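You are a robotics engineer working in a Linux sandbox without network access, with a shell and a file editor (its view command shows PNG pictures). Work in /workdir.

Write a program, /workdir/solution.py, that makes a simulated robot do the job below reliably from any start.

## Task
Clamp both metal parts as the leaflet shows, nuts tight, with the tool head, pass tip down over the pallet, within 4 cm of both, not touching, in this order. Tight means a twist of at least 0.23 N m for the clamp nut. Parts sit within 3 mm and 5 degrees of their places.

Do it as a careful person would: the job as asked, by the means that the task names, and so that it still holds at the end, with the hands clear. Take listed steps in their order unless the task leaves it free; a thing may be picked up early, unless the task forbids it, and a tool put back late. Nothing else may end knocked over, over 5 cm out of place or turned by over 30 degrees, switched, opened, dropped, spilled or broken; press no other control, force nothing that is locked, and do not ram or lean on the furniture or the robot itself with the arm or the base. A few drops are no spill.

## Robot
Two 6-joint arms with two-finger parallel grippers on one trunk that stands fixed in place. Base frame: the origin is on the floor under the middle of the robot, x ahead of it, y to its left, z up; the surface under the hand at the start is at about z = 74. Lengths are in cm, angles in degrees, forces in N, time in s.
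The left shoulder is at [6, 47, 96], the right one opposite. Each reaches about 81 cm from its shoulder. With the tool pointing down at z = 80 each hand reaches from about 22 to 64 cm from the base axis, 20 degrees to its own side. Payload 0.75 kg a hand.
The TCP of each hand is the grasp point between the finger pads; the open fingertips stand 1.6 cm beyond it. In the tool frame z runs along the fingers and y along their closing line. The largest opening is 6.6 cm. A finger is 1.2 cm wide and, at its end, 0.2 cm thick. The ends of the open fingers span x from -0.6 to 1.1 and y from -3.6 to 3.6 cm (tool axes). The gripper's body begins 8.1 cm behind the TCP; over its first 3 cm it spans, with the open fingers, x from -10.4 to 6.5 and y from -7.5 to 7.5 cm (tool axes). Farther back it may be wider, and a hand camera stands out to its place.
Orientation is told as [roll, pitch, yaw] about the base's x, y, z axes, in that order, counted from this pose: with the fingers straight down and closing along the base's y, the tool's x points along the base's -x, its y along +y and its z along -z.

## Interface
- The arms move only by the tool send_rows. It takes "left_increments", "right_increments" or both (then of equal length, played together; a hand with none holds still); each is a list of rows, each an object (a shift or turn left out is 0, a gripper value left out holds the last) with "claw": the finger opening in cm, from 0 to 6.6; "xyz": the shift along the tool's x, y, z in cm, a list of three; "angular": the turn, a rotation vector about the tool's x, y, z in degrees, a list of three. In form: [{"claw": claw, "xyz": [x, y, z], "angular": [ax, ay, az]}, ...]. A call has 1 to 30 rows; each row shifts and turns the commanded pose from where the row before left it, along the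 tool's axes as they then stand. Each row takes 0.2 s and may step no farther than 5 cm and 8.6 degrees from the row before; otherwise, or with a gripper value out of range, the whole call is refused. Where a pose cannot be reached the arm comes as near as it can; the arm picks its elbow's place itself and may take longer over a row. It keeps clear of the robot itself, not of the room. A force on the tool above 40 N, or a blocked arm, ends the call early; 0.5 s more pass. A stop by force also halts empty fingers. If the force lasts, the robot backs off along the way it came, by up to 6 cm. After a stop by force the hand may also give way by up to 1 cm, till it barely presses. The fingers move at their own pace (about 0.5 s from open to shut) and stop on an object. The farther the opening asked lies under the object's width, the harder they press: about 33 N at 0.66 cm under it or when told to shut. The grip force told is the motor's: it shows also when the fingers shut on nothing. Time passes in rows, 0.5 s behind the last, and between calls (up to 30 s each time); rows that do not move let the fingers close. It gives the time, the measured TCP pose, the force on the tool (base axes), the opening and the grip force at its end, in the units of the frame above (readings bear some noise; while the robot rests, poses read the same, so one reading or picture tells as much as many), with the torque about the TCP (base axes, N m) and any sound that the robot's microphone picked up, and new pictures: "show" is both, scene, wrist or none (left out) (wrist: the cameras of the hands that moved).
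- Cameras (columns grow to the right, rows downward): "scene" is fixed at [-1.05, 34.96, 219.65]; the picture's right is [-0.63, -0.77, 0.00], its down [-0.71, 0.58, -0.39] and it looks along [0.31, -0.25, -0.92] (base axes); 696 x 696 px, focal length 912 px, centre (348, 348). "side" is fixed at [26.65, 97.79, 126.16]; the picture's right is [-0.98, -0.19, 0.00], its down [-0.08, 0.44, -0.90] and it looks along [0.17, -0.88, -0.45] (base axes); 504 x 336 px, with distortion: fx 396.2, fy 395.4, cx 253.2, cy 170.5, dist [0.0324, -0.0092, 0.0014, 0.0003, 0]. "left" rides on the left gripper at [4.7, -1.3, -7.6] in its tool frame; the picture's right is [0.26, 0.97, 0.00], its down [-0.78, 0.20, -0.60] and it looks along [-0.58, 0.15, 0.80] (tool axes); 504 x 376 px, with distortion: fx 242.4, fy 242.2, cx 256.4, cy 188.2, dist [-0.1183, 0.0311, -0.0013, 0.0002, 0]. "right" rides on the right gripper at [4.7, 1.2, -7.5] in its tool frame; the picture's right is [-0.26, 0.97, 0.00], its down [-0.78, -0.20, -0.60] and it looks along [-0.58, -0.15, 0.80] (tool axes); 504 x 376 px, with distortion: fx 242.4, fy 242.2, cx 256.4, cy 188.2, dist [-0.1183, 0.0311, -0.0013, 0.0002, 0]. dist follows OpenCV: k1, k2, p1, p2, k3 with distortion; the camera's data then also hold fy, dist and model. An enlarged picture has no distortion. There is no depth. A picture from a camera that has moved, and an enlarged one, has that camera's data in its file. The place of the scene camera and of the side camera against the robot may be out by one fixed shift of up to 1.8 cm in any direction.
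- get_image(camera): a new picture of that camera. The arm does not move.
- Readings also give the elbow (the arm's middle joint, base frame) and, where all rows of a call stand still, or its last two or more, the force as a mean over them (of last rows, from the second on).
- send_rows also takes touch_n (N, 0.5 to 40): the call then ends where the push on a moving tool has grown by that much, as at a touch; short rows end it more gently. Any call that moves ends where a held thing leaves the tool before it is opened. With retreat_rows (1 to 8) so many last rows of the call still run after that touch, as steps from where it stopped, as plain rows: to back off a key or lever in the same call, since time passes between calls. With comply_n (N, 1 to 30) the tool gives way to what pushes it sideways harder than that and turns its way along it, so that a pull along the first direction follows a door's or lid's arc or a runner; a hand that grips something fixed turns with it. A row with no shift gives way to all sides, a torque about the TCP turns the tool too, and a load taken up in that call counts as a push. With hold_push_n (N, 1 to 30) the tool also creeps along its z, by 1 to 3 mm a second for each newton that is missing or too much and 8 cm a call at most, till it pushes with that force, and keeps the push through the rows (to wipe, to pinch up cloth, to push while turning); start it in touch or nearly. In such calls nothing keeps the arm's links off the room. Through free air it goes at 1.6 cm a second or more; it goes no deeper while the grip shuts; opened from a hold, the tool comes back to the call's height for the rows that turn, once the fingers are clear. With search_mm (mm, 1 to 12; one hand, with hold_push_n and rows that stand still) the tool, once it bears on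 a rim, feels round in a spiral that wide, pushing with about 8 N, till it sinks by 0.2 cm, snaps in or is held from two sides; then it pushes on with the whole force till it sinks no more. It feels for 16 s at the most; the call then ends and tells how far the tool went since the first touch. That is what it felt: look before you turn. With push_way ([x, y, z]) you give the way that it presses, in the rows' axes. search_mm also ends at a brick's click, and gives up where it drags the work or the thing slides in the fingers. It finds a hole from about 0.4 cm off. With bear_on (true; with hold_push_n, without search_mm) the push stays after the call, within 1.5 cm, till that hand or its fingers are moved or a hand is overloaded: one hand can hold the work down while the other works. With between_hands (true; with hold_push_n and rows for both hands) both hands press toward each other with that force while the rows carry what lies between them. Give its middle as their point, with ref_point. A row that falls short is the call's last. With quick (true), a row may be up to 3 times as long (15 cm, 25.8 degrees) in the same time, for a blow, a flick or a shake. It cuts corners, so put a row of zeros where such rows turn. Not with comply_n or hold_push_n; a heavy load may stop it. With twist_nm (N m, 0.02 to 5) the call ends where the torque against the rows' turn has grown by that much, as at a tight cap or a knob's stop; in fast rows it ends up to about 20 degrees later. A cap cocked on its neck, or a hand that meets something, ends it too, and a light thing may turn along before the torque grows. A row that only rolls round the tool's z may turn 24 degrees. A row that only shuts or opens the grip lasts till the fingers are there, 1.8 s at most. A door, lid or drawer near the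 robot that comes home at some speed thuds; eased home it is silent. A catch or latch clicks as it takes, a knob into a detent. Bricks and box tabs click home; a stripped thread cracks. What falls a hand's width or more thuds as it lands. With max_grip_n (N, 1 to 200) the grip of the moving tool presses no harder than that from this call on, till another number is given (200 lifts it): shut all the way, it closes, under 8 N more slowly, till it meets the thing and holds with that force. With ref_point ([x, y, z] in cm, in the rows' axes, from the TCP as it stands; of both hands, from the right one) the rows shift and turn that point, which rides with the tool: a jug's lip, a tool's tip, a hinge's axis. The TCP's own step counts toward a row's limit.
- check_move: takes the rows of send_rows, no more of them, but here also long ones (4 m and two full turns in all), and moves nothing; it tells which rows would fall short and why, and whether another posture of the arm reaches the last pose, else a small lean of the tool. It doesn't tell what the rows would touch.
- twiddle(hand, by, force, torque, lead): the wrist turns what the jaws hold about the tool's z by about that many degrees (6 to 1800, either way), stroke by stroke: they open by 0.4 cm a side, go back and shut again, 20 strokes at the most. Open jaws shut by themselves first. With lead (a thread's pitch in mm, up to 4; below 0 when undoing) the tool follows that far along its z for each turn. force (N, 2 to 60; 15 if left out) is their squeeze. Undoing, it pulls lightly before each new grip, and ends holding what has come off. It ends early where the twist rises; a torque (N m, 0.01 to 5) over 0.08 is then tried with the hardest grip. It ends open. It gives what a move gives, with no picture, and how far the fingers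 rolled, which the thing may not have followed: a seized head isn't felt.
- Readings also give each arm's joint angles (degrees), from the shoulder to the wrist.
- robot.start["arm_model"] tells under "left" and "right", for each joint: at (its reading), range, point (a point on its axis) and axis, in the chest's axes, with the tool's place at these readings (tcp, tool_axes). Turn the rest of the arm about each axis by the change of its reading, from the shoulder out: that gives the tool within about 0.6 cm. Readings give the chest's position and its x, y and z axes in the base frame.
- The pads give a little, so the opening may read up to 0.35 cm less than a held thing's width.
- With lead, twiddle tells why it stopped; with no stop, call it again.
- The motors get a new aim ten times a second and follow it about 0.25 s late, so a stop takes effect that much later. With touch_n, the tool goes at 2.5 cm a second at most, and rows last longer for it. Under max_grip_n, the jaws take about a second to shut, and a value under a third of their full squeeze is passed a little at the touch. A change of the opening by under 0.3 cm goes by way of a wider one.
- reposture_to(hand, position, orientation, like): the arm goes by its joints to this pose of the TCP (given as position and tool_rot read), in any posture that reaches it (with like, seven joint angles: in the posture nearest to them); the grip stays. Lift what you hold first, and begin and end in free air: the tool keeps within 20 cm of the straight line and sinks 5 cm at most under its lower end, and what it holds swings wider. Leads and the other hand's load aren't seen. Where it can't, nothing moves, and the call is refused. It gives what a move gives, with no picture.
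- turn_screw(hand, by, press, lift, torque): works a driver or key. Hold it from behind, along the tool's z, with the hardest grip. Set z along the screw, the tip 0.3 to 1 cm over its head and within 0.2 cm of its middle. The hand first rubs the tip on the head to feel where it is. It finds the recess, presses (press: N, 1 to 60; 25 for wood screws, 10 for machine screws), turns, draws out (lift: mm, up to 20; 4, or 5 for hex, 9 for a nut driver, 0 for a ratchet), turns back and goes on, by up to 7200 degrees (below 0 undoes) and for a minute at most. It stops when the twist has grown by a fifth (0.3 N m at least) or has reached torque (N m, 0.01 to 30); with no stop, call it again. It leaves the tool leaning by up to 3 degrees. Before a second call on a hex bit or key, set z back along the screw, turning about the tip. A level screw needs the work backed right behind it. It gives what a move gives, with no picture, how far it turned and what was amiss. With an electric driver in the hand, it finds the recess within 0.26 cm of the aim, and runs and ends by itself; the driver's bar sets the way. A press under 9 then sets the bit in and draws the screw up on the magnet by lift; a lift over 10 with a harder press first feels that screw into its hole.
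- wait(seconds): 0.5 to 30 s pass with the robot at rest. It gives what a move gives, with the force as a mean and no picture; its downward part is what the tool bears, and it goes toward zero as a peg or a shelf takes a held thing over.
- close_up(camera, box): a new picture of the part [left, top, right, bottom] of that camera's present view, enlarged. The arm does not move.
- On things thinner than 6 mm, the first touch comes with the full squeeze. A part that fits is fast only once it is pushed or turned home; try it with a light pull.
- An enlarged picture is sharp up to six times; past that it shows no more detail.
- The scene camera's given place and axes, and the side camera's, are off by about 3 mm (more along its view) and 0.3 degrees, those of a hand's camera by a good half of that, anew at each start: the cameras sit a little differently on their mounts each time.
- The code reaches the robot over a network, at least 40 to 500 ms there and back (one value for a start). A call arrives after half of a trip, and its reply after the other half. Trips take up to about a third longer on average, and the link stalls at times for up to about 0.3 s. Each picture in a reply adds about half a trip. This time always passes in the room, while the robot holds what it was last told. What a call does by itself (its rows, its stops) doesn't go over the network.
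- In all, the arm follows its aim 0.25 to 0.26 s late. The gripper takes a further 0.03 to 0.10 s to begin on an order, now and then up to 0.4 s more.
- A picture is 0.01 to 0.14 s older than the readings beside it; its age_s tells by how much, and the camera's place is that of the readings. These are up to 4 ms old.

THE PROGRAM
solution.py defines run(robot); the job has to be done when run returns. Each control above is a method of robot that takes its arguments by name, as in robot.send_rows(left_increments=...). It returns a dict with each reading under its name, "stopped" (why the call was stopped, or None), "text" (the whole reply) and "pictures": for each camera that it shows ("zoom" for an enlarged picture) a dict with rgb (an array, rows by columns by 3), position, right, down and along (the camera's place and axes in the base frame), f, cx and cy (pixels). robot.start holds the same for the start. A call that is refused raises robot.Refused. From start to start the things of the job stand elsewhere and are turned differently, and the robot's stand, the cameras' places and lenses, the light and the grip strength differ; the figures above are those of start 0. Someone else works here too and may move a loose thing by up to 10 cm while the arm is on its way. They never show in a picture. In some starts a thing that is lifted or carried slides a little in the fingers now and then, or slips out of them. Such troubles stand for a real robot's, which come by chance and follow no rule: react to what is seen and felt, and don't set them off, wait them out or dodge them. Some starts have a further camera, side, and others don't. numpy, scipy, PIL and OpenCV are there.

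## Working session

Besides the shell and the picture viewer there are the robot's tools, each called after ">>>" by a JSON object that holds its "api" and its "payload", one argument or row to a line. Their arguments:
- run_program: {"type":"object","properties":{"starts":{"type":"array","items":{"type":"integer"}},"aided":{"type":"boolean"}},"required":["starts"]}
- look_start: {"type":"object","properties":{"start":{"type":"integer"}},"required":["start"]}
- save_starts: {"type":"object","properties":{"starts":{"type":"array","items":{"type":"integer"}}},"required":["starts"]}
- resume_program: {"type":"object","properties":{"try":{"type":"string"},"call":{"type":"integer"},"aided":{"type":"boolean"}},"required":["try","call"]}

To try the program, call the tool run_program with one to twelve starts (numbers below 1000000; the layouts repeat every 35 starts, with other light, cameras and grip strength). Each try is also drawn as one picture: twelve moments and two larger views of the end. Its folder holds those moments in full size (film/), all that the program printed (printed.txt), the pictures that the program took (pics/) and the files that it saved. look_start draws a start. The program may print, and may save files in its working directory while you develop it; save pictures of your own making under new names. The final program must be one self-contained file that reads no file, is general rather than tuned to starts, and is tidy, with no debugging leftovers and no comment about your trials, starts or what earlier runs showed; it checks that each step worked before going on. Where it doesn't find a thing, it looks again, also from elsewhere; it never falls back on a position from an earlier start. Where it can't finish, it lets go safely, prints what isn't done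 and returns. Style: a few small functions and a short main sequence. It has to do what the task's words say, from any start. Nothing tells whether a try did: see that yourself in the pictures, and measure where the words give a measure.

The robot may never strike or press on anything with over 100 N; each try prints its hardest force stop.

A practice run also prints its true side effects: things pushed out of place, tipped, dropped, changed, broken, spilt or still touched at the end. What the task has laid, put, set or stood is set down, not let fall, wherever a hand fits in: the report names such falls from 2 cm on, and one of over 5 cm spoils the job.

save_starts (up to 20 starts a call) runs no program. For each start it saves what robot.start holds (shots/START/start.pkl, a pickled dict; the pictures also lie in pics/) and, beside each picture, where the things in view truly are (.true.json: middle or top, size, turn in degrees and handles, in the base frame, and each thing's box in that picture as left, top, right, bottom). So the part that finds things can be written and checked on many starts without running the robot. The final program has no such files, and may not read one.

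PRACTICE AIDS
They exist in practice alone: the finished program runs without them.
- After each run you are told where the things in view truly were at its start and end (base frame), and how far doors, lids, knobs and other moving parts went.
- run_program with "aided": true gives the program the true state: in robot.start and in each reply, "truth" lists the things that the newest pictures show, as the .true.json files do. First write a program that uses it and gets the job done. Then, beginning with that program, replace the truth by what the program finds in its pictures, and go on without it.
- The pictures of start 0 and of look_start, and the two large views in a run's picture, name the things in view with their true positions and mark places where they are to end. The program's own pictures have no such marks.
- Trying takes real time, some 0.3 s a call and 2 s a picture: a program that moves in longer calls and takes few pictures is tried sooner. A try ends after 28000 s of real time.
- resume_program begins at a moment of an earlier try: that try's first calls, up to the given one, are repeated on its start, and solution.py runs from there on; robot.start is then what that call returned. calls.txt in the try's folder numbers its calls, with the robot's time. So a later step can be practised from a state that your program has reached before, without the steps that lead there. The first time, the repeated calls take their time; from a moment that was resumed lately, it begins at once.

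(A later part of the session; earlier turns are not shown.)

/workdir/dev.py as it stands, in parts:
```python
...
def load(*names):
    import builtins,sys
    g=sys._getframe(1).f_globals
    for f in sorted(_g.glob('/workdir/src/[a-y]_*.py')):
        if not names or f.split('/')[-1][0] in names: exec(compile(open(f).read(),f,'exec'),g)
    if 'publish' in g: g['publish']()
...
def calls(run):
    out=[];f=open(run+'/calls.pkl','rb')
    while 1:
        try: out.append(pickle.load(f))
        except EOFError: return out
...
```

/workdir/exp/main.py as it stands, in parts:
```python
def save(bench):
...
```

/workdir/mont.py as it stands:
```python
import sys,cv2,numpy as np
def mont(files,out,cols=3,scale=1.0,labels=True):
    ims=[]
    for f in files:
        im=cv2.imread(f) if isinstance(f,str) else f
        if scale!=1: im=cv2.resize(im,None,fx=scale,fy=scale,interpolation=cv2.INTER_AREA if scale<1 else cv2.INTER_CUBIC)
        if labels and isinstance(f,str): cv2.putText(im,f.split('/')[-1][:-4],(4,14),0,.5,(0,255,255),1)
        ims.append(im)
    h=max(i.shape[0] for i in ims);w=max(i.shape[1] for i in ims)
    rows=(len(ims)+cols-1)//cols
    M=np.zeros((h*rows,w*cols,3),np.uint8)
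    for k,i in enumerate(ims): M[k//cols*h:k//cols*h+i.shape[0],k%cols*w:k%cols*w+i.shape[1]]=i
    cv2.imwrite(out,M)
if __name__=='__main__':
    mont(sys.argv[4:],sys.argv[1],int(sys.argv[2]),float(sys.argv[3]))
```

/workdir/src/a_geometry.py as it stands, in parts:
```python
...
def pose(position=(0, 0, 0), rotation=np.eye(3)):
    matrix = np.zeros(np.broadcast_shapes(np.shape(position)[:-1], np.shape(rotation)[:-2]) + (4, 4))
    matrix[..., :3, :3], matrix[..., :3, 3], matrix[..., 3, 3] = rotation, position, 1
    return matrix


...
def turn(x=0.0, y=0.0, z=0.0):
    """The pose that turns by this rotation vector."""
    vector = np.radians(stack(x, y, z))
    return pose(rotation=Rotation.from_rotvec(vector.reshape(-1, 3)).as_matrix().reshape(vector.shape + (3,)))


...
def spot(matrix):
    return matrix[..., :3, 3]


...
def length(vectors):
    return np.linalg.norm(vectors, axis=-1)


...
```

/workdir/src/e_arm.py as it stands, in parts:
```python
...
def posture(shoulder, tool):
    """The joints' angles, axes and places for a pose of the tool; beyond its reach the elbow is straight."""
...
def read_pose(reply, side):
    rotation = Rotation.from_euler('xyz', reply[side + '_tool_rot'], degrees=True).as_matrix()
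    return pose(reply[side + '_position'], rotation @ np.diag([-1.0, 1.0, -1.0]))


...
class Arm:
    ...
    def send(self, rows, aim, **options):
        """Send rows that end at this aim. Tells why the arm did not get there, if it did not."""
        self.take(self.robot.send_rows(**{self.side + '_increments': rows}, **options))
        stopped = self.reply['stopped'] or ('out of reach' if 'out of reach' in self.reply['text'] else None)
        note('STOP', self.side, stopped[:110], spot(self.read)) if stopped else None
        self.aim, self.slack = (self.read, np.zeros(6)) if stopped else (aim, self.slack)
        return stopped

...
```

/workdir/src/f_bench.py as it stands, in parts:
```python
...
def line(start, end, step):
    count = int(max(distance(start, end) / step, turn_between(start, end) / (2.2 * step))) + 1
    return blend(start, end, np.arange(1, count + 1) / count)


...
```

```bash
cd /workdir; cat > /tmp/x.py <<'E'
from dev import *
load()
np.set_printoptions(precision=1,suppress=True,linewidth=200)
for s in (0,1,3,5,7,9,17):
    C=calls(f'runs/013_start{s}');prev={}
    for i,(n,kw,r) in enumerate(C):
        if n=='send_rows':
            side='left' if 'left_increments' in kw else 'right'
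            if r['stopped'] and ('force' in r['stopped'] or 'blocked' in r['stopped']):
                q=np.array(r[side+'_joint angles'])[[0,1,3,4,5,6]]
                print(s,i,side[0],r['stopped'][11:17],len(kw[side+'_increments']),np.array(r[side+'_position']),'q',q,'F',np.array(r[side+'_wrist_force']),'F0',np.array(prev[side+'_wrist_force']),'w',r[side+'_grip_width'])
        if 'left_position' in r: prev=r
print(calls('runs/013_start0')[814][2]['text'])
print(calls('runs/013_start0')[865][2]['text'])
E
python3 - < /tmp/x.py
```

```text
0 495 r row 1  3 [ 47.2 -44.1  75.8] q [  5.2  29.5 112.4  -4.8  30.3 -68. ] F [-4.1  0.3  1.3] F0 [-9.  -2.1 25.2] w 2.46
0 814 r row 3  30 [ 68.  -36.9  77. ] q [ 9.5 63.6 40.9 -0.7 63.  72.9] F [ 2.   0.8 -0.2] F0 [ 19.    3.4 -21.1] w 4.5
0 815 r row 3  6 [ 67.1 -37.2  76.8] q [ 9.4 61.9 44.3 -0.9 62.8 72.8] F [-29.7  -5.4  -0.1] F0 [ 2.   0.8 -0.2] w 4.5
0 816 r row 5  30 [ 66.1 -37.4  78.2] q [ 9.4 62.  41.1 -0.9 70.2 72.8] F [ 8.9  1.6 -0.3] F0 [-29.7  -5.4  -0.1] w 4.5
0 817 r row 3  6 [ 64.9 -37.6  76.9] q [ 9.4 61.6 44.2 -0.9 69.6 72.7] F [-31.8  -6.   -1. ] F0 [ 8.9  1.6 -0.3] w 4.5
0 818 r row 4  30 [ 63.9 -37.8  78.1] q [ 9.4 61.7 41.7 -1.  76.2 72.8] F [ 8.8  1.5 -1.3] F0 [-31.8  -6.   -1. ] w 4.5
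0 819 r row 3  6 [ 62.8 -38.   77. ] q [ 9.3 61.5 44.2 -0.8 76.  72.6] F [-30.7  -5.8  -0.6] F0 [ 8.8  1.5 -1.3] w 4.5
0 820 r row 5  17 [ 61.8 -38.1  78.8] q [ 9.3 61.4 41.  -0.7 83.3 72.6] F [7.6 0.9 1.4] F0 [-30.7  -5.8  -0.6] w 4.5
0 821 r row 3  6 [ 60.6 -38.3  77.8] q [ 9.2 61.2 43.8 -0.5 83.4 72.5] F [-25.4  -3.7  -1.4] F0 [7.6 0.9 1.4] w 4.5
0 822 r row 5  17 [ 59.6 -38.5  79.3] q [ 9.2 61.  41.4 -0.6 89.4 72.5] F [-9.9 -2.  -1.1] F0 [-25.4  -3.7  -1.4] w 4.5
0 865 r row 2  25 [43.3  9.9 91.1] q [ 69.4  54.6  51.3 -67.4  54.   90. ] F [ -8.8 -24.7  -2.6] F0 [  3.8   8.4 -17.1] w 4.53
0 869 r row 3  24 [43.1  8.9 89. ] q [ 69.2  54.4  55.3 -68.5  53.1  92.4] F [ -8.3 -24.   -1.3] F0 [ -8.8 -24.7  -2.6] w 4.53
0 873 r row 3  23 [42.9  8.3 88.3] q [ 69.2  53.6  58.1 -69.2  52.6  94.6] F [ -8.5 -24.    0. ] F0 [ -8.3 -24.   -1.3] w 4.53
0 877 r row 5  30 [42.3  8.3 88.3] q [ 69.5  53.6  56.6 -65.3  54.2  90.3] F [2.7 9.1 0.2] F0 [ -8.5 -24.    0. ] w 4.51
0 879 r row 26 30 [29.2 -3.6 90.6] q [ 68.4  45.1  53.2 -16.5 100.5 -50.6] F [ -8.4 -23.8  -6.2] F0 [ 10.   26.5 -11.8] w 4.5
0 923 r row 2  25 [44.2  9.  91.2] q [ 45.8  48.5  59.3  59.6  42.8 103.7] F [-15.9 -16.4  -3.2] F0 [  9.1  10.3 -19.9] w 4.51
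0 926 r row 4  24 [44.   8.1 89.4] q [ 45.3  48.5  62.1  60.1  42.6 102.2] F [-13.4 -12.4  -2.1] F0 [-15.9 -16.4  -3.2] w 4.5
1 384 r row 4  4 [36.  13.2 85.8] q [ 59.4  58.7  37.6  16.5  58.7 -33.5] F [-17.6 -30.4  -1.8] F0 [-15.9 -27.2  -0.1] w 2.38
1 566 r row 2  2 [ 37.1 -55.2  75.7] q [-15.5  32.5 109.9   1.3  58.9   0.1] F [-0.6  0.9  4.7] F0 [-1.6  0.5 31.4] w 2.41
3 983 r row 3  29 [ 59.1 -29.6  80.8] q [   6.5   59.8   47.4   34.4   83.8 -115.2] F [ 7.8  0.8 -0.9] F0 [  3.2  -0.2 -13.2] w 4.56
3 984 r row 3  6 [ 58.  -30.2  79.7] q [   6.2   59.5   50.2   33.8   83.9 -114.9] F [-20.1  -3.1  -1.5] F0 [ 7.8  0.8 -0.9] w 4.56
3 985 r row 6  28 [ 57.1 -29.5  81. ] q [   7.1   58.5   49.9   33.6   87.1 -105.3] F [-4.4 -1.6 -1.8] F0 [-20.1  -3.1  -1.5] w 4.56
3 1084 r row 3  30 [ 63.2 -36.5  78. ] q [ 4.8 59.9 47.2 17.6 73.  34.9] F [ 8.2  0.9 -1.7] F0 [ 19.4   1.9 -19.5] w 4.5
3 1085 r row 4  6 [ 62.  -36.7  77.6] q [ 4.6 58.8 50.1 17.6 73.2 34.8] F [-23.8  -1.2  -0.5] F0 [ 8.2  0.9 -1.7] w 4.5
3 1086 r row 4  29 [ 61.  -36.8  78.5] q [ 4.6 58.8 48.4 17.1 78.7 36.3] F [ 7.7 -0.2 -1. ] F0 [-23.8  -1.2  -0.5] w 4.5
3 1087 r row 4  6 [ 59.8 -37.1  78.1] q [ 4.3 58.2 50.6 17.1 79.5 36.2] F [-18.2  -1.4  -1.8] F0 [ 7.7 -0.2 -1. ] w 4.5
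3 1088 r row 4  29 [ 58.6 -37.2  79.1] q [ 4.4 57.9 49.6 16.9 84.7 37.8] F [ 0.3 -0.3 -1.4] F0 [-18.2  -1.4  -1.8] w 4.5
3 1114 r row 5  24 [ 62.  -45.4  80.8] q [ 1.1 57.2 45.3  1.6 82.4  8.1] F [-7.2  1.1 -1.8] F0 [  1.9  -0.1 -13.2] w 4.48
3 1115 r row 4  6 [ 60.8 -45.5  80.2] q [ 1.  56.8 47.8  1.6 83.   8.4] F [-22.8  -1.5  -3. ] F0 [-7.2  1.1 -1.8] w 4.48
3 1116 r row 5  24 [ 60.4 -45.2  81.5] q [ 1.3 56.8 45.4  1.6 87.4  5. ] F [-2.5  0.4 -2.5] F0 [-22.8  -1.5  -3. ] w 4.48
5 928 r row 3  24 [43.8  9.7 91.5] q [ 51.5  47.3  54.   25.6  41.5 -34.7] F [-14.6 -18.9  -5.3] F0 [  3.3   4.9 -15.9] w 4.53
5 932 r row 4  23 [43.6  8.7 89.6] q [ 51.   47.2  57.   26.3  40.9 -36. ] F [-15.6 -19.7  -4.9] F0 [-14.6 -18.9  -5.3] w 4.53
7 231 l row 5  20 [42.6  1.1 81.5] q [ 48.3  51.1  56.9  10.4  63.6 134.2] F [-16.9  18.1  -2.7] F0 [ 2.1 -2.6  1.3] w 5.4
9 194 l row 1  3 [28.2 26.2 75.8] q [ 41.9  20.8 129.8   3.5  31.1  40.2] F [-0.6 -3.3 -1. ] F0 [-8.6  6.4 30.4] w 2.48
9 879 r row 5  13 [ 41.7 -20.8  82.4] q [ 34.9  31.3  91.5   3.4  62.  -48. ] F [-4.4 -4.4 -0.6] F0 [-1.5 -3.6  2.4] w 0.0
9 893 r row 6  13 [ 40.8 -20.4  82.5] q [ 35.7  31.1  91.9   4.2  63.  -22.9] F [-1.1  0.1  5.5] F0 [3.5 3.3 5.7] w 0.0
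9 908 r row 5  13 [ 42.  -20.8  82.3] q [ 34.5  31.4  91.5   3.8  61.3 -62.1] F [3.8 0.2 1.3] F0 [0.5 1.2 4.1] w 0.0
9 922 r row 6  13 [ 40.8 -20.4  82.4] q [ 35.5  31.   92.2   4.5  62.6 -23.5] F [-1.1 -0.3  3.9] F0 [0.4 1.  3.4] w 0.0
17 724 r row 4  16 [48.1 -1.8 81. ] q [ 47.9  56.8  46.6  -3.1  64.5 -15.5] F [-7.6 -7.7 -0.6] F0 [-18.4 -24.3   9.6] w 3.82
17 725 r row 3  3 [48.2 -1.7 81. ] q [ 48.1  56.8  46.8  -3.6  63.9 -11. ] F [-11.  -11.2  -1.5] F0 [-7.6 -7.7 -0.6] w 4.49
17 751 r row 5  13 [49.1 -2.7 81.8] q [ 46.3  55.7  47.4  -1.8  64.  -57.2] F [-4.9 -8.   2.1] F0 [5.  7.5 7.5] w 0.0
17 864 r row 4  24 [ 55.4 -24.5  80.5] q [ 31.6  61.4  40.9 -19.5  91.9 162.7] F [11.8  7.8 -1.8] F0 [ -2.6  -1.7 -14.1] w 4.44
17 865 r row 3  6 [ 54.7 -25.1  79.7] q [ 31.4  61.4  42.9 -19.7  91.9 162.6] F [-16.5  -9.7  -1.7] F0 [11.8  7.8 -1.8] w 4.42
17 866 r row 6  25 [ 53.4 -24.1  80.5] q [ 31.8  61.1  41.6 -16.1  95.3 157.8] F [13.   8.  -2.1] F0 [-16.5  -9.7  -1.7] w 4.42
17 883 r row 4  5 [47.7  6.7 90.2] q [38.9 54.8 59.1 85.7 51.8 73.1] F [-0.1 -1.  -1.5] F0 [-15.1 -13.5   1.2] w 4.42
17 885 r row 4  25 [47.5  5.2 88.2] q [37.8 54.5 62.9 86.4 52.6 70.9] F [-17.9 -15.6  -0.7] F0 [-0.1 -1.  -1.5] w 4.42
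17 888 r row 6  23 [47.2  3.5 87.7] q [36.5 52.8 67.4 87.3 54.2 66.2] F [-18.  -12.8   1.7] F0 [-17.9 -15.6  -0.7] w 4.41
17 891 r row 4  20 [46.5  3.6 87.6] q [37.  52.  68.5 85.9 53.7 65.6] F [-15.9 -12.1   2.1] F0 [-18.  -12.8   1.7] w 4.41
17 894 r row 8  30 [44.1  4.1 87.5] q [39.2 49.8 68.3 75.4 53.3 56.5] F [-7.2 -5.3  1.1] F0 [-15.9 -12.1   2.1] w 4.41
17 920 r row 9  30 [35.8  6.7 80.9] q [ 55.8  47.   70.8  26.4  38.7 -23.8] F [ 2.9  3.4 -2.1] F0 [ 12.2  18.4 -16. ] w 4.49
17 921 r row 4  6 [35.1  5.2 79.7] q [ 55.5  46.7  73.1  25.7  40.1 -24.1] F [-3.7 -6.7 -1.1] F0 [ 2.9  3.4 -2.1] w 4.49
17 922 r row 15 26 [39.   6.3 84. ] q [50.6 46.  70.  40.8 40.2 36.7] F [-3.2 -4.7 -2.1] F0 [-3.7 -6.7 -1.1] w 4.48
17 923 r row 4  6 [38.5  4.9 83.5] q [49.9 44.7 72.6 40.3 41.5 36.4] F [-13.7 -17.4   0.9] F0 [-3.2 -4.7 -2.1] w 4.48
17 940 r row 3  24 [47.8  5.7 91.5] q [ 44.6  46.5  56.7  36.8  43.1 124. ] F [-16.2 -16.4  -5. ] F0 [  2.8   4.8 -16.1] w 4.48
17 943 r row 4  23 [47.6  4.5 89.8] q [ 43.9  46.1  60.1  37.8  42.5 122. ] F [-16.5 -16.3  -3. ] F0 [-16.2 -16.4  -5. ] w 4.48
17 946 r row 7  22 [47.6  1.4 88.2] q [ 41.4  43.2  68.4  42.   41.1 115.1] F [-16.1 -13.5  -2. ] F0 [-16.5 -16.3  -3. ] w 4.48
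17 949 r row 7  26 [43.3  0.8 86.6] q [ 45.3  43.   66.5  26.9  51.3 120. ] F [6.9 7.1 0.4] F0 [-16.1 -13.5  -2. ] w 4.48
17 1001 l row 3  28 [48.2 -5.7 91.3] q [  58.5   48.5   52.9  -35.7   46.3 -123.6] F [-13.   22.2  -5.7] F0 [  5.   -6.1 -16.6] w 4.51
17 1002 l row 3  5 [48.1 -4.8 89.8] q [  58.1   48.4   55.   -35.4   46.5 -124. ] F [-9.4 14.7 -4. ] F0 [-13.   22.2  -5.7] w 4.51
17 1003 l row 5  30 [46.9 -5.2 89.9] q [  59.1   48.1   54.9  -34.2   47.8 -115.4] F [-16.5  26.5  -4.3] F0 [-9.4 14.7 -4. ] w 4.51
17 1004 l row 3  5 [46.9 -4.  88.2] q [  58.5   48.1   57.3  -33.8   47.8 -115.8] F [-11.6  21.3  -5.3] F0 [-16.5  26.5  -4.3] w 4.51
17 1005 l row 6  30 [46.  -4.2 88.5] q [  59.2   48.    56.   -31.8   50.8 -110.8] F [-6.2  9.6 -3.1] F0 [-11.6  21.3  -5.3] w 4.51
17 1006 l row 4  6 [45.8 -3.1 87.2] q [  58.8   47.8   58.1  -31.3   51.2 -111.7] F [-11.7  22.3  -3.8] F0 [-6.2  9.6 -3.1] w 4.51
17 1058 l row 3  25 [48.5 -5.5 90.3] q [ 41.1  50.8  54.3  52.1  47.7 103.8] F [-21.5  18.1  -3.4] F0 [  5.6  -5.6 -17.9] w 4.48
17 1059 l row 3  5 [48.4 -4.6 89.6] q [ 40.4  49.9  57.   52.7  47.8 103.4] F [-20.2  18.1  -1.5] F0 [-21.5  18.1  -3.4] w 4.48
17 1060 l row 8  30 [44.9 -5.  87.4] q [ 44.5  49.8  56.1  38.6  51.6 100.5] F [-1.8  2.1 -1. ] F0 [-20.2  18.1  -1.5] w 4.48
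17 1061 l row 4  6 [44.9 -3.8 86.1] q [ 43.7  49.7  58.3  38.6  51.8 100.6] F [-12.6  13.4  -2.5] F0 [-1.8  2.1 -1. ] w 4.48
17 1062 l row 7  29 [44.2 -3.4 87.2] q [ 44.7  49.5  54.4  31.9  58.1 104.3] F [-7.   4.7 -3.3] F0 [-12.6  13.4  -2.5] w 4.48
17 1086 l row 7  7 [ 34.5 -12.6  76.6] q [65.3 60.1 52.8 -4.4 39.   9.5] F [  6.3 -13.1  -0.7] F0 [-2.3  4.5  3.5] w 4.48
17 1088 l row 3  27 [ 34.2 -12.   76.8] q [65.3 59.3 53.2 -4.1 41.6  9.3] F [ 1.9 -2.   0.2] F0 [  6.3 -13.1  -0.7] w 4.48
17 1089 l row 4  6 [ 33.9 -10.6  76.6] q [65.  57.3 57.1 -3.9 41.3  8.8] F [-11.6  25.2   1. ] F0 [ 1.9 -2.   0.2] w 4.48
17 1090 l row 5  27 [33.2 -9.4 76.8] q [65.1 57.1 55.7 -3.7 48.2  8.6] F [-2.3  4.3 -0.6] F0 [-11.6  25.2   1. ] w 4.48
17 1091 l row 6  6 [33.1 -7.2 77.4] q [64.3 53.5 61.1 -3.5 49.1  8.1] F [-5.9 12.4 -2.2] F0 [-2.3  4.3 -0.6] w 4.48
17 1092 l row 5  27 [32.6 -6.4 78.2] q [64.4 53.2 59.3 -3.3 55.1  8.1] F [  4.5 -10.   -1.2] F0 [-5.9 12.4 -2.2] w 4.48
17 1142 l row 3  30 [48.6 -6.  90.9] q [41.3 50.1 56.1 56.5 45.  98.3] F [-1.8  2.1 -1.1] F0 [  8.6  -8.2 -19.7] w 4.48
17 1143 l row 3  5 [48.8 -4.9 90.1] q [40.3 49.6 57.9 56.3 45.8 98.6] F [-20.9  17.5   0. ] F0 [-1.8  2.1 -1.1] w 4.48
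17 1144 l row 6  30 [47.4 -5.5 89.8] q [41.8 49.4 57.5 52.3 46.9 90.7] F [ 8.9 -9.1 -0.1] F0 [-20.9  17.5   0. ] w 4.48
17 1145 l row 5  5 [47.5 -3.1 91.3] q [40.  45.1 62.  51.6 48.7 91.6] F [-14.7  14.2  -0.1] F0 [ 8.9 -9.1 -0.1] w 4.48
time_s: 1028.3
left_position: [27.23, 51.84, 99.69]
left_tool_rot: [-1.7, 3.1, 12.8]
left_wrist_force: [0.7, -0.2, 0.3]
left_wrist_torque: [0.03, 0.01, 0.01]
left_grip_width: 6.59
left_finger_force: 0.0
left_joint angles: [-14.3, -23.4, 0.0, 125.5, 1.6, 81.1, -1.8]
left_elbow: [-0.31, 45.42, 125.89]
right_position: [68.05, -36.89, 77.0]
right_tool_rot: [11.8, -4.3, -63.7]
right_wrist_force: [2.0, 0.8, -0.2]
right_wrist_torque: [-0.11, 0.32, 0.0]
right_grip_width: 4.5
right_finger_force: 33.5
right_joint angles: [9.5, 63.6, 0.0, 40.9, -0.7, 63.0, 72.9]
right_elbow: [35.09, -42.1, 104.01]
right joints allow a turn about the tool's z of: [100.0, -240.0]
chest position: [0.02, 0.0, 96.0]
chest axes: [[1.0, 0.0, -0.0001], [0.0, 1.0, 0.0001], [0.0001, -0.0001, 1.0]]
stops so far: 2, the hardest at 40 N
stopped in row 3 (right hand): the force on the tool passed its limit at 40 N (the readings are from after the stop); the commanded pose is now the measured one
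time_s: 1083.3
left_position: [27.23, 51.83, 99.7]
left_tool_rot: [-1.7, 3.0, 12.8]
left_wrist_force: [0.0, 0.1, -0.5]
left_wrist_torque: [0.0, 0.01, -0.01]
left_grip_width: 6.59
left_finger_force: 0.1
left_joint angles: [-14.3, -23.5, 0.0, 125.5, 1.6, 81.1, -1.9]
left_elbow: [-0.31, 45.42, 125.89]
right_position: [43.27, 9.88, 91.13]
right_tool_rot: [-0.3, -62.6, 12.6]
right_wrist_force: [-8.8, -24.7, -2.6]
right_wrist_torque: [0.13, -0.05, 0.34]
right_grip_width: 4.53
right_finger_force: 33.2
right_joint angles: [69.4, 54.6, 0.0, 51.3, -67.4, 54.0, 90.0]
right_elbow: [15.79, -20.91, 108.5]
right joints allow a turn about the tool's z of: [80.0, -260.0]
chest position: [0.02, 0.0, 96.0]
chest axes: [[1.0, 0.0, -0.0001], [0.0, 1.0, 0.0], [0.0001, 0.0, 1.0]]
stops so far: 11, the hardest at 40 N
stopped in row 2 (right hand): the force on the tool passed its limit at 40 N (the readings are from after the stop); the commanded pose is now the measured one
```

```bash
cd /workdir; cat > /tmp/x.py <<'E'
from dev import *
load()
import matplotlib
E
python3 - < /tmp/x.py 2>&1 | tail -1
cat > /tmp/x.py <<'E'
from dev import *
load()
np.set_printoptions(precision=2,suppress=True,linewidth=200)
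D=[]
for s in (0,1,3,5,7,9,15,17):
    C=calls(f'runs/013_start{s}');aim={k:read_pose(C[0][2],k) for k in('left','right')}
    for i,(n,kw,r) in enumerate(C):
        if n=='send_rows':
            side='left' if 'left_increments' in kw else 'right';S=np.array([6,47*(1 if side=='left' else -1),96.])
            for row in kw[side+'_increments']: aim[side]=aim[side]@pose(row.get('xyz',(0,0,0)))@turn(*row.get('angular',(0,0,0)))
            R=read_pose(r,side)
            if r['stopped'] or 'out of reach' in r['text']: aim[side]=R;continue
            q,ax,pv=posture(S,R);qa=posture(S,aim[side])[0]
            F=np.array(r[side+'_wrist_force']);M=np.array(r[side+'_wrist_torque'])
            tau=ax.T@M+np.sum(ax*np.cross((spot(R)[:,None]-pv)/100,F,axis=0),0)
            D.append([s,side=='left',r[side+'_grip_width'],r[side+'_finger_force'],length((spot(R)-S)[:2]),*q,*(qa-q),*tau])
D=np.array(D);np.save('/tmp/tau.npy',D)
im=np.full((900,1500,3),255,np.uint8)
def plot(k,x,y,xr,yr,c,t):
    ox,oy=k%3*500,k//3*450
    for a,b,cc in zip(x,y,c):
        u,v=(a-xr[0])/(xr[1]-xr[0]),(b-yr[0])/(yr[1]-yr[0])
        if 0<u<1 and 0<v<1: cv2.circle(im,(int(ox+u*500),int(oy+450-v*450)),1,cc,-1)
    cv2.rectangle(im,(ox,oy),(ox+499,oy+449),(0,0,0));cv2.line(im,(ox,oy+225),(ox+500,oy+225),(0,0,0));cv2.putText(im,f'{t} x{xr} y{yr}',(ox+4,oy+14),0,.5,(0,0,0))
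c=[(0,0,255) if 4.4<w<4.6 and f>20 else (0,160,0) if w>4.8 and f>20 else (255,0,0) for w,f in D[:,2:4]]
plot(0,D[:,12],D[:,18],(-4,4),(-12,12),c,'sh tau vs lag');plot(1,D[:,13],D[:,19],(-3,3),(-6,6),c,'elbow');plot(2,D[:,15],D[:,21],(-2,2),(-2,2),c,'pitch')
plot(3,D[:,4],D[:,18],(20,80),(-12,12),c,'sh tau vs r');plot(4,D[:,7],D[:,19],(30,150),(-6,6),c,'elbow tau vs q');plot(5,D[:,4],D[:,12],(20,80),(-4,4),c,'sh lag vs r')
cv2.imwrite('view/a.png',im)
E
python3 - < /tmp/x.py
```

```text
ModuleNotFoundError: No module named 'matplotlib'
```

View /workdir/view/a.png

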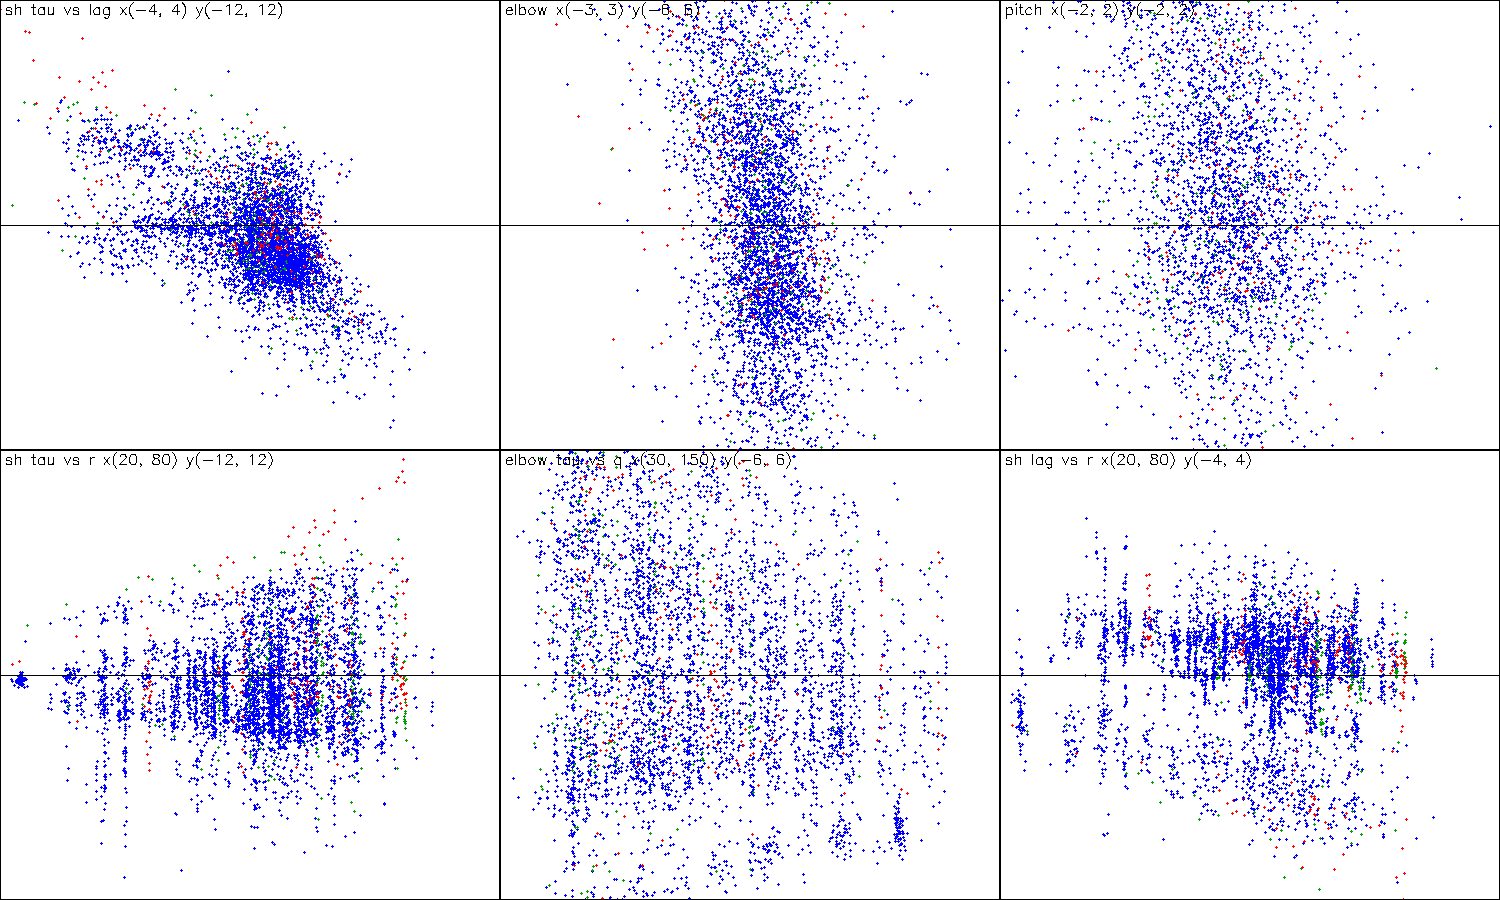

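```bash
cd /workdir; sed -i 's|np.cross((spot(R)\[:,None\]-pv)/100,F,axis=0),0)|np.cross((pv[:,5:]-pv)/100,F,axis=0),0)|' /tmp/x.py; python3 - < /tmp/x.py
```

```text
(no output)
```

View /workdir/view/a.png

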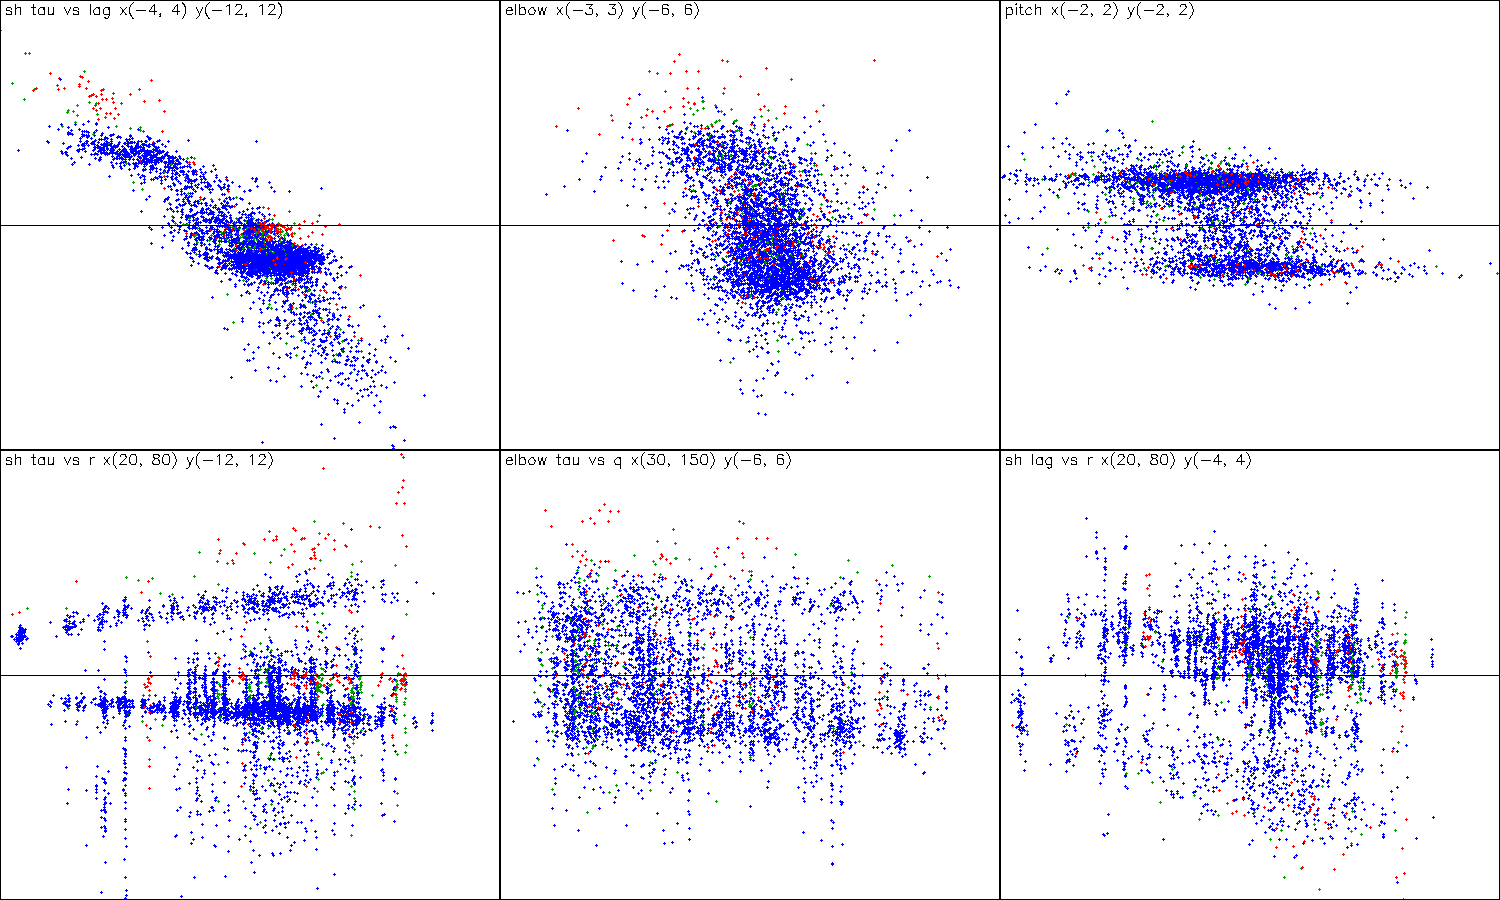

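```bash
cd /workdir; grep -E "turning|stroke|NUT|TROUB|STOP right stopped.*force|blocked" runs/013_start9/log.txt | cut -c1-150 | sed -n '3,100p'; echo; awk '/PLAN clamp nut/{f=1} /PLAN tool/{f=0} f' runs/013_start17/log.txt | grep -E "turning|stroke|NUT|TROUB|STOP right stopped.*force|blocked|settled" | cut -c1-150
```

```text
[679 822s] turning left 0.00 [-45.14  43.16  66.73  -1.95  71.43  -0.34] [42.80  9.25 83.40]
[691 846s] stroke 139.86 -0.04 2.64 [42.76  9.20 83.06] [-7.8, 5.8, 0.6] None
[694 856s] stroke 140.08 -0.04 2.62 [42.83  9.17 82.98] [3.4, -4.1, 4.5] None
[697 865s] stroke 139.86 -0.06 2.69 [42.76  9.20 82.81] [-0.6, 0.4, 1.4] None
[700 874s] stroke 139.59 -0.06 2.70 [42.72  9.20 82.86] [-0.2, 0.9, 2.6] None
[703 882s] stroke 139.61 -0.08 2.62 [42.74  9.21 82.81] [4.7, -5.5, 3.2] None
[706 891s] stroke 139.53 -0.09 2.62 [42.71  9.20 82.79] [-3.4, 2.9, 0.2] None
[709 900s] stroke 139.77 -0.03 2.67 [42.71  9.20 82.77] [6.7, -7.0, 2.1] None
[712 909s] stroke 138.90 -0.29 2.69 [42.92  9.22 82.68] [14.9, -15.8, 2.6] None
[715 916s] stroke -135.06 0.10 2.70 [42.70  9.22 82.68] [-0.9, 1.7, 0.1] stopped in row 2 (left hand): the torque grew by the amount asked; the comman
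[718 923s] stroke -6.06 0.07 2.67 [42.43  9.45 82.69] [-9.1, 8.3, 0.5] stopped in row 7 (left hand): the torque grew by the amount asked; the commande
[722 927s] NUT 0.54 [-0.08  0.03  0.14] #270
[762 972s] turning right 0.00 [46.04 45.19 63.14  4.66 72.32 -5.65] [42.41 -6.55 83.40]
[772 986s] stroke 139.58 -0.03 2.70 [42.38 -6.45 83.01] [-9.9, -10.8, -0.9] None
[775 994s] stroke 139.52 -0.01 2.62 [42.36 -6.46 82.85] [-7.7, -6.8, -0.2] None
[778 1003s] stroke 139.26 -0.02 2.62 [42.36 -6.53 82.77] [-4.4, -4.0, -0.7] None
[781 1012s] stroke 139.63 -0.06 2.64 [42.35 -6.69 82.60] [-0.5, -2.6, 2.2] None
[784 1020s] stroke 139.64 -0.04 2.64 [42.35 -6.61 82.52] [-0.5, -1.3, 0.6] None
[787 1028s] stroke 139.70 -0.07 2.64 [42.35 -6.64 82.41] [-5.2, -4.8, 0.2] None
[790 1037s] stroke 139.71 -0.03 2.64 [42.33 -6.64 82.36] [-6.3, -5.9, -0.5] None
[793 1046s] stroke 138.10 0.06 2.66 [42.34 -6.68 82.34] [-0.5, -0.6, -0.3] stopped in row 13 (right hand): the torque grew by the amount asked; the co
[796 1054s] stroke -0.21 0.30 2.62 [42.02 -6.87 82.42] [-7.3, -5.8, 0.0] stopped in row 11 (right hand): the torque grew by the amount asked; the comm
[800 1057s] NUT 0.54 [-0.05  0.02  0.04] #288
[841 1097s] turning right 0.00 [36.36 30.07 91.13  4.62 59.43 -5.95] [ 42.12 -18.14  83.40]
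[852 1113s] stroke 140.00 -0.07 2.62 [ 42.10 -17.92  82.76] [-7.2, -4.7, 0.6] None
[855 1121s] stroke 139.84 -0.06 2.69 [ 42.09 -18.04  82.67] [1.1, -0.1, 3.0] None
[858 1129s] stroke 139.72 -0.13 2.70 [ 42.07 -18.07  82.62] [-7.3, -6.5, 0.0] None
[861 1138s] stroke 139.59 -0.11 2.64 [ 42.05 -18.08  82.57] [-7.2, -5.6, -0.2] None
[864 1146s] stroke 140.00 -0.01 2.64 [ 42.08 -18.06  82.55] [-2.0, -2.7, 0.0] None
[867 1154s] stroke 139.78 -0.04 2.67 [ 42.08 -18.07  82.49] [9.7, 5.9, 3.8] None
[870 1163s] stroke 139.93 -0.00 2.70 [ 42.06 -18.10  82.46] [1.1, -0.5, 0.6] None
[873 1171s] stroke 128.84 0.29 2.53 [ 42.11 -17.40  82.47] [-5.8, -1.9, 0.4] stopped in row 13 (right hand): the torque grew by the amount asked; the 
[876 1181s] stroke 11.69 -0.40 2.66 [ 42.34 -18.07  82.51] [5.4, 0.1, 1.7] None
[879 1188s] STOP right stopped in row 5 (right hand): the force on the tool passed its limit at 49 N (the readings are from after the [ 41.69 -20.79  
[879 1188s] stroke -47.93 0.01 0.00 [ 41.87 -20.20  82.28] [-4.4, -4.4, -0.6] stopped in row 5 (right hand): the force on the tool passed its limit at
[879 1188s] TROUBLE the hand is stopped at a clamp nut
[883 1191s] NUT 0.59 [-0.04 -0.00  0.04] #307
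[883 1191s] turning right 0.00 [36.43 30.79 91.36  4.75 58.46 -6.06] [ 42.12 -18.14  82.69]
[893 1205s] STOP right stopped in row 6 (right hand): the force on the tool passed its limit at 53 N (the readings are from after the [ 40.79 -20.43  
[893 1205s] stroke -22.87 -0.06 0.00 [ 40.92 -19.83  82.35] [-1.1, 0.1, 5.5] stopped in row 6 (right hand): the force on the tool passed its limit at 
[893 1205s] TROUBLE the hand is stopped at a clamp nut
[897 1208s] NUT 0.53 [-0.05  0.01  0.00] #311
[897 1208s] turning right 0.00 [36.31 30.89 91.23  4.95 58.55 -6.35] [ 42.12 -18.14  82.65]
[908 1222s] STOP right stopped in row 5 (right hand): the force on the tool passed its limit at 40 N (the readings are from after the [ 41.98 -20.80  
[908 1222s] stroke -62.06 -0.04 0.00 [ 42.13 -20.22  82.17] [3.8, 0.2, 1.3] stopped in row 5 (right hand): the force on the tool passed its limit at 4
[908 1222s] TROUBLE the hand is stopped at a clamp nut
[912 1226s] NUT 0.55 [-0.08  0.00  0.02] #315
[912 1226s] turning right 0.00 [36.26 30.93 91.16  4.99 58.64 -6.42] [ 42.12 -18.14  82.67]
[922 1239s] STOP right stopped in row 6 (right hand): the force on the tool passed its limit at 56 N (the readings are from after the [ 40.78 -20.44  
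[922 1239s] stroke -23.46 -0.01 0.00 [ 40.88 -19.87  82.29] [-1.1, -0.3, 3.9] stopped in row 6 (right hand): the force on the tool passed its limit at
[922 1239s] TROUBLE the hand is stopped at a clamp nut
[926 1242s] NUT 0.52 [-0.05  0.02 -0.00] #319

[576 673s] settled [-0.02  0.05 -0.05] [ 0.18 -0.03  0.14]
[605 700s] turning left 0.00 [-37.17  43.35  66.83  -0.97  71.20   0.31] [47.74 14.97 83.40]
[613 708s] settled [-0.08  0.05 -0.25] [0.08 0.45 0.01]
[616 715s] stroke 139.16 -0.14 2.65 [47.57 14.85 82.78] [0.3, -2.2, 5.1] None
[619 724s] stroke 139.58 -0.12 2.65 [47.67 14.85 82.67] [-10.1, 5.3, 0.0] None
[622 733s] stroke 139.59 -0.09 2.62 [47.72 14.87 82.53] [-8.9, 3.6, -0.1] None
[625 742s] stroke 139.57 -0.11 2.65 [47.65 14.86 82.47] [11.6, -12.1, 3.9] None
[628 751s] stroke 139.38 -0.12 2.66 [47.65 14.86 82.42] [11.0, -10.0, 3.4] None
[631 760s] stroke 139.47 -0.09 2.69 [47.60 14.84 82.39] [2.1, -4.0, 0.5] None
[634 769s] stroke 139.35 -0.12 2.67 [47.44 14.84 82.37] [0.2, -2.9, 0.3] None
[637 778s] stroke 132.30 0.37 2.65 [47.46 14.82 82.30] [9.9, -5.6, 2.2] stopped in row 13 (left hand): the torque grew by the amount asked; the comman
[640 784s] stroke -13.03 0.14 2.63 [47.36 15.00 82.28] [5.8, -3.8, 1.7] stopped in row 3 (left hand): the torque grew by the amount asked; the command
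[644 788s] NUT 0.56 [-0.09 -0.00  0.08] #245
[653 804s] settled [-0.03  0.05 -0.02] [-0.01 -0.05 -0.31]
[680 830s] turning right 15.00 [48.01 54.92 46.68 -1.79 62.00  0.10] [49.00 -0.93 83.18]
[688 838s] settled [-0.02 -0.14 -0.28] [-0.27  0.41 -0.27]
[691 845s] stroke 139.96 0.02 2.63 [48.88 -0.78 82.71] [5.4, 6.2, 3.9] None
[694 856s] stroke 138.98 -0.22 2.48 [49.07 -0.44 82.30] [-0.4, 0.5, -1.7] None
[697 864s] stroke 139.47 -0.20 2.42 [48.98 -0.79 81.97] [-5.9, -5.4, 1.0] None
[700 876s] stroke 139.97 -0.04 2.42 [48.93 -0.92 81.88] [-3.2, -3.0, -4.5] None
[703 885s] stroke 139.43 -0.13 2.42 [48.95 -0.85 81.80] [5.4, 7.3, -0.2] None
[706 894s] stroke 139.61 -0.16 2.44 [48.94 -0.84 81.72] [0.2, -0.2, -0.6] None
[709 905s] stroke 139.38 -0.10 2.42 [48.90 -0.88 81.64] [-0.3, -0.4, -6.6] None
[712 915s] stroke 139.59 -0.11 2.44 [48.92 -0.90 81.53] [20.7, 22.6, 0.1] None
[715 924s] stroke 42.03 0.15 2.46 [48.93 -0.94 81.53] [-12.2, -12.5, -0.3] stopped in row 9 (right hand): the torque grew by the amount asked; the com
[718 932s] stroke 13.56 -0.12 2.44 [48.97 -0.92 81.52] [-13.9, -15.3, 0.2] None
[721 938s] stroke -60.32 0.26 2.46 [49.02 -1.02 81.52] [2.9, 3.0, 2.5] stopped in row 5 (right hand): the torque grew by the amount asked; the command
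[724 948s] STOP right stopped in row 4 (right hand): the force on the tool passed its limit at 40 N (the readings are from after the [48.12 -1.77 81.0
[724 948s] stroke -15.46 0.04 3.82 [48.50 -2.11 81.02] [-7.6, -7.7, -0.6] stopped in row 4 (right hand): the force on the tool passed its limit at 40 
[724 948s] TROUBLE the hand is stopped at a clamp nut
[725 950s] STOP right stopped in row 3 (right hand): the arm was blocked (hand on something outside); the commanded pose is now the  [48.22 -1.70 80.9
[728 952s] NUT 0.47 [-0.06  0.04 -0.04] #263
[728 952s] turning right 15.00 [47.80 55.03 47.80 -1.34 60.88 -0.18] [49.00 -0.93 82.43]
[736 960s] settled [ 0.02  0.06 -0.45] [0.18 0.59 0.10]
[740 963s] NUT 0.51 [ 0.15  0.15 -0.32] #267
[740 963s] turning right 15.00 [47.80 55.03 47.80 -1.36 60.96 -0.08] [49.00 -0.93 82.43]
[748 971s] settled [-0.03 -0.02 -0.25] [-0.07  0.43  0.34]
[751 977s] STOP right stopped in row 5 (right hand): the force on the tool passed its limit at 40 N (the readings are from after the [49.10 -2.70 81.7
[751 977s] stroke -57.26 -0.09 0.00 [49.62 -2.93 81.79] [-4.9, -8.0, 2.1] stopped in row 5 (right hand): the force on the tool passed its limit at 40 
[751 977s] TROUBLE the hand is stopped at a clamp nut
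[755 981s] NUT 0.50 [-0.04  0.01 -0.02] #271
[755 981s] turning right 15.00 [47.79 55.02 47.85 -1.32 60.86 -0.17] [49.00 -0.93 82.43]
[763 989s] settled [-0.13 -0.05 -0.32] [ 0.03  0.64 -0.02]
[766 994s] stroke -116.14 0.29 2.58 [48.64 -0.68 81.84] [5.7, 7.0, 2.1] stopped in row 3 (right hand): the torque grew by the amount asked; the comman
[769 1003s] stroke 0.95 0.04 2.67 [48.82 -1.12 81.69] [-12.9, -13.3, 0.0] stopped in row 11 (right hand): the torque grew by the amount asked; the com
[773 1006s] NUT 0.53 [-0.06  0.00  0.02] #275
[781 1017s] settled [-0.00  0.05 -0.16] [0.30 0.20 0.29]
[812 1044s] turning right 0.00 [39.12 48.76 56.44 -1.44 73.38  0.11] [ 50.19 -12.32  83.40]
[819 1052s] settled [-0.02 -0.04  0.03] [-0.25  0.14  0.12]
[822 1059s] stroke 139.53 -0.11 2.69 [ 50.13 -12.29  82.98] [-5.2, -2.6, 1.2] None
[825 1068s] stroke 139.54 -0.07 2.67 [ 50.13 -12.23  82.90] [5.5, 6.1, 3.6] None
[828 1076s] stroke 139.42 -0.07 2.63 [ 50.10 -12.32  82.86] [-2.8, -2.3, 0.5] None
[831 1084s] stroke 139.50 -0.12 2.66 [ 50.13 -12.35  82.78] [1.1, 1.2, 2.4] None
[834 1093s] stroke 139.72 -0.03 2.70 [ 50.11 -12.36  82.70] [7.2, 6.5, 2.1] None
[837 1101s] stroke 139.76 -0.08 2.67 [ 50.10 -12.38  82.63] [14.2, 11.6, 4.1] None
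[840 1109s] stroke 139.62 -0.02 2.63 [ 50.10 -12.35  82.62] [7.7, 7.4, 2.3] None
[843 1118s] stroke 123.93 0.31 2.65 [ 50.05 -12.20  82.59] [-9.2, -5.5, -0.2] stopped in row 13 (right hand): the torque grew by the amount asked; the
[846 1126s] stroke 5.21 0.09 2.63 [ 50.06 -12.44  82.53] [11.1, 9.6, 3.5] stopped in row 13 (right hand): the torque grew by the amount asked; the com
[850 1129s] NUT 0.53 [-0.05 -0.04 -0.01] #294
```

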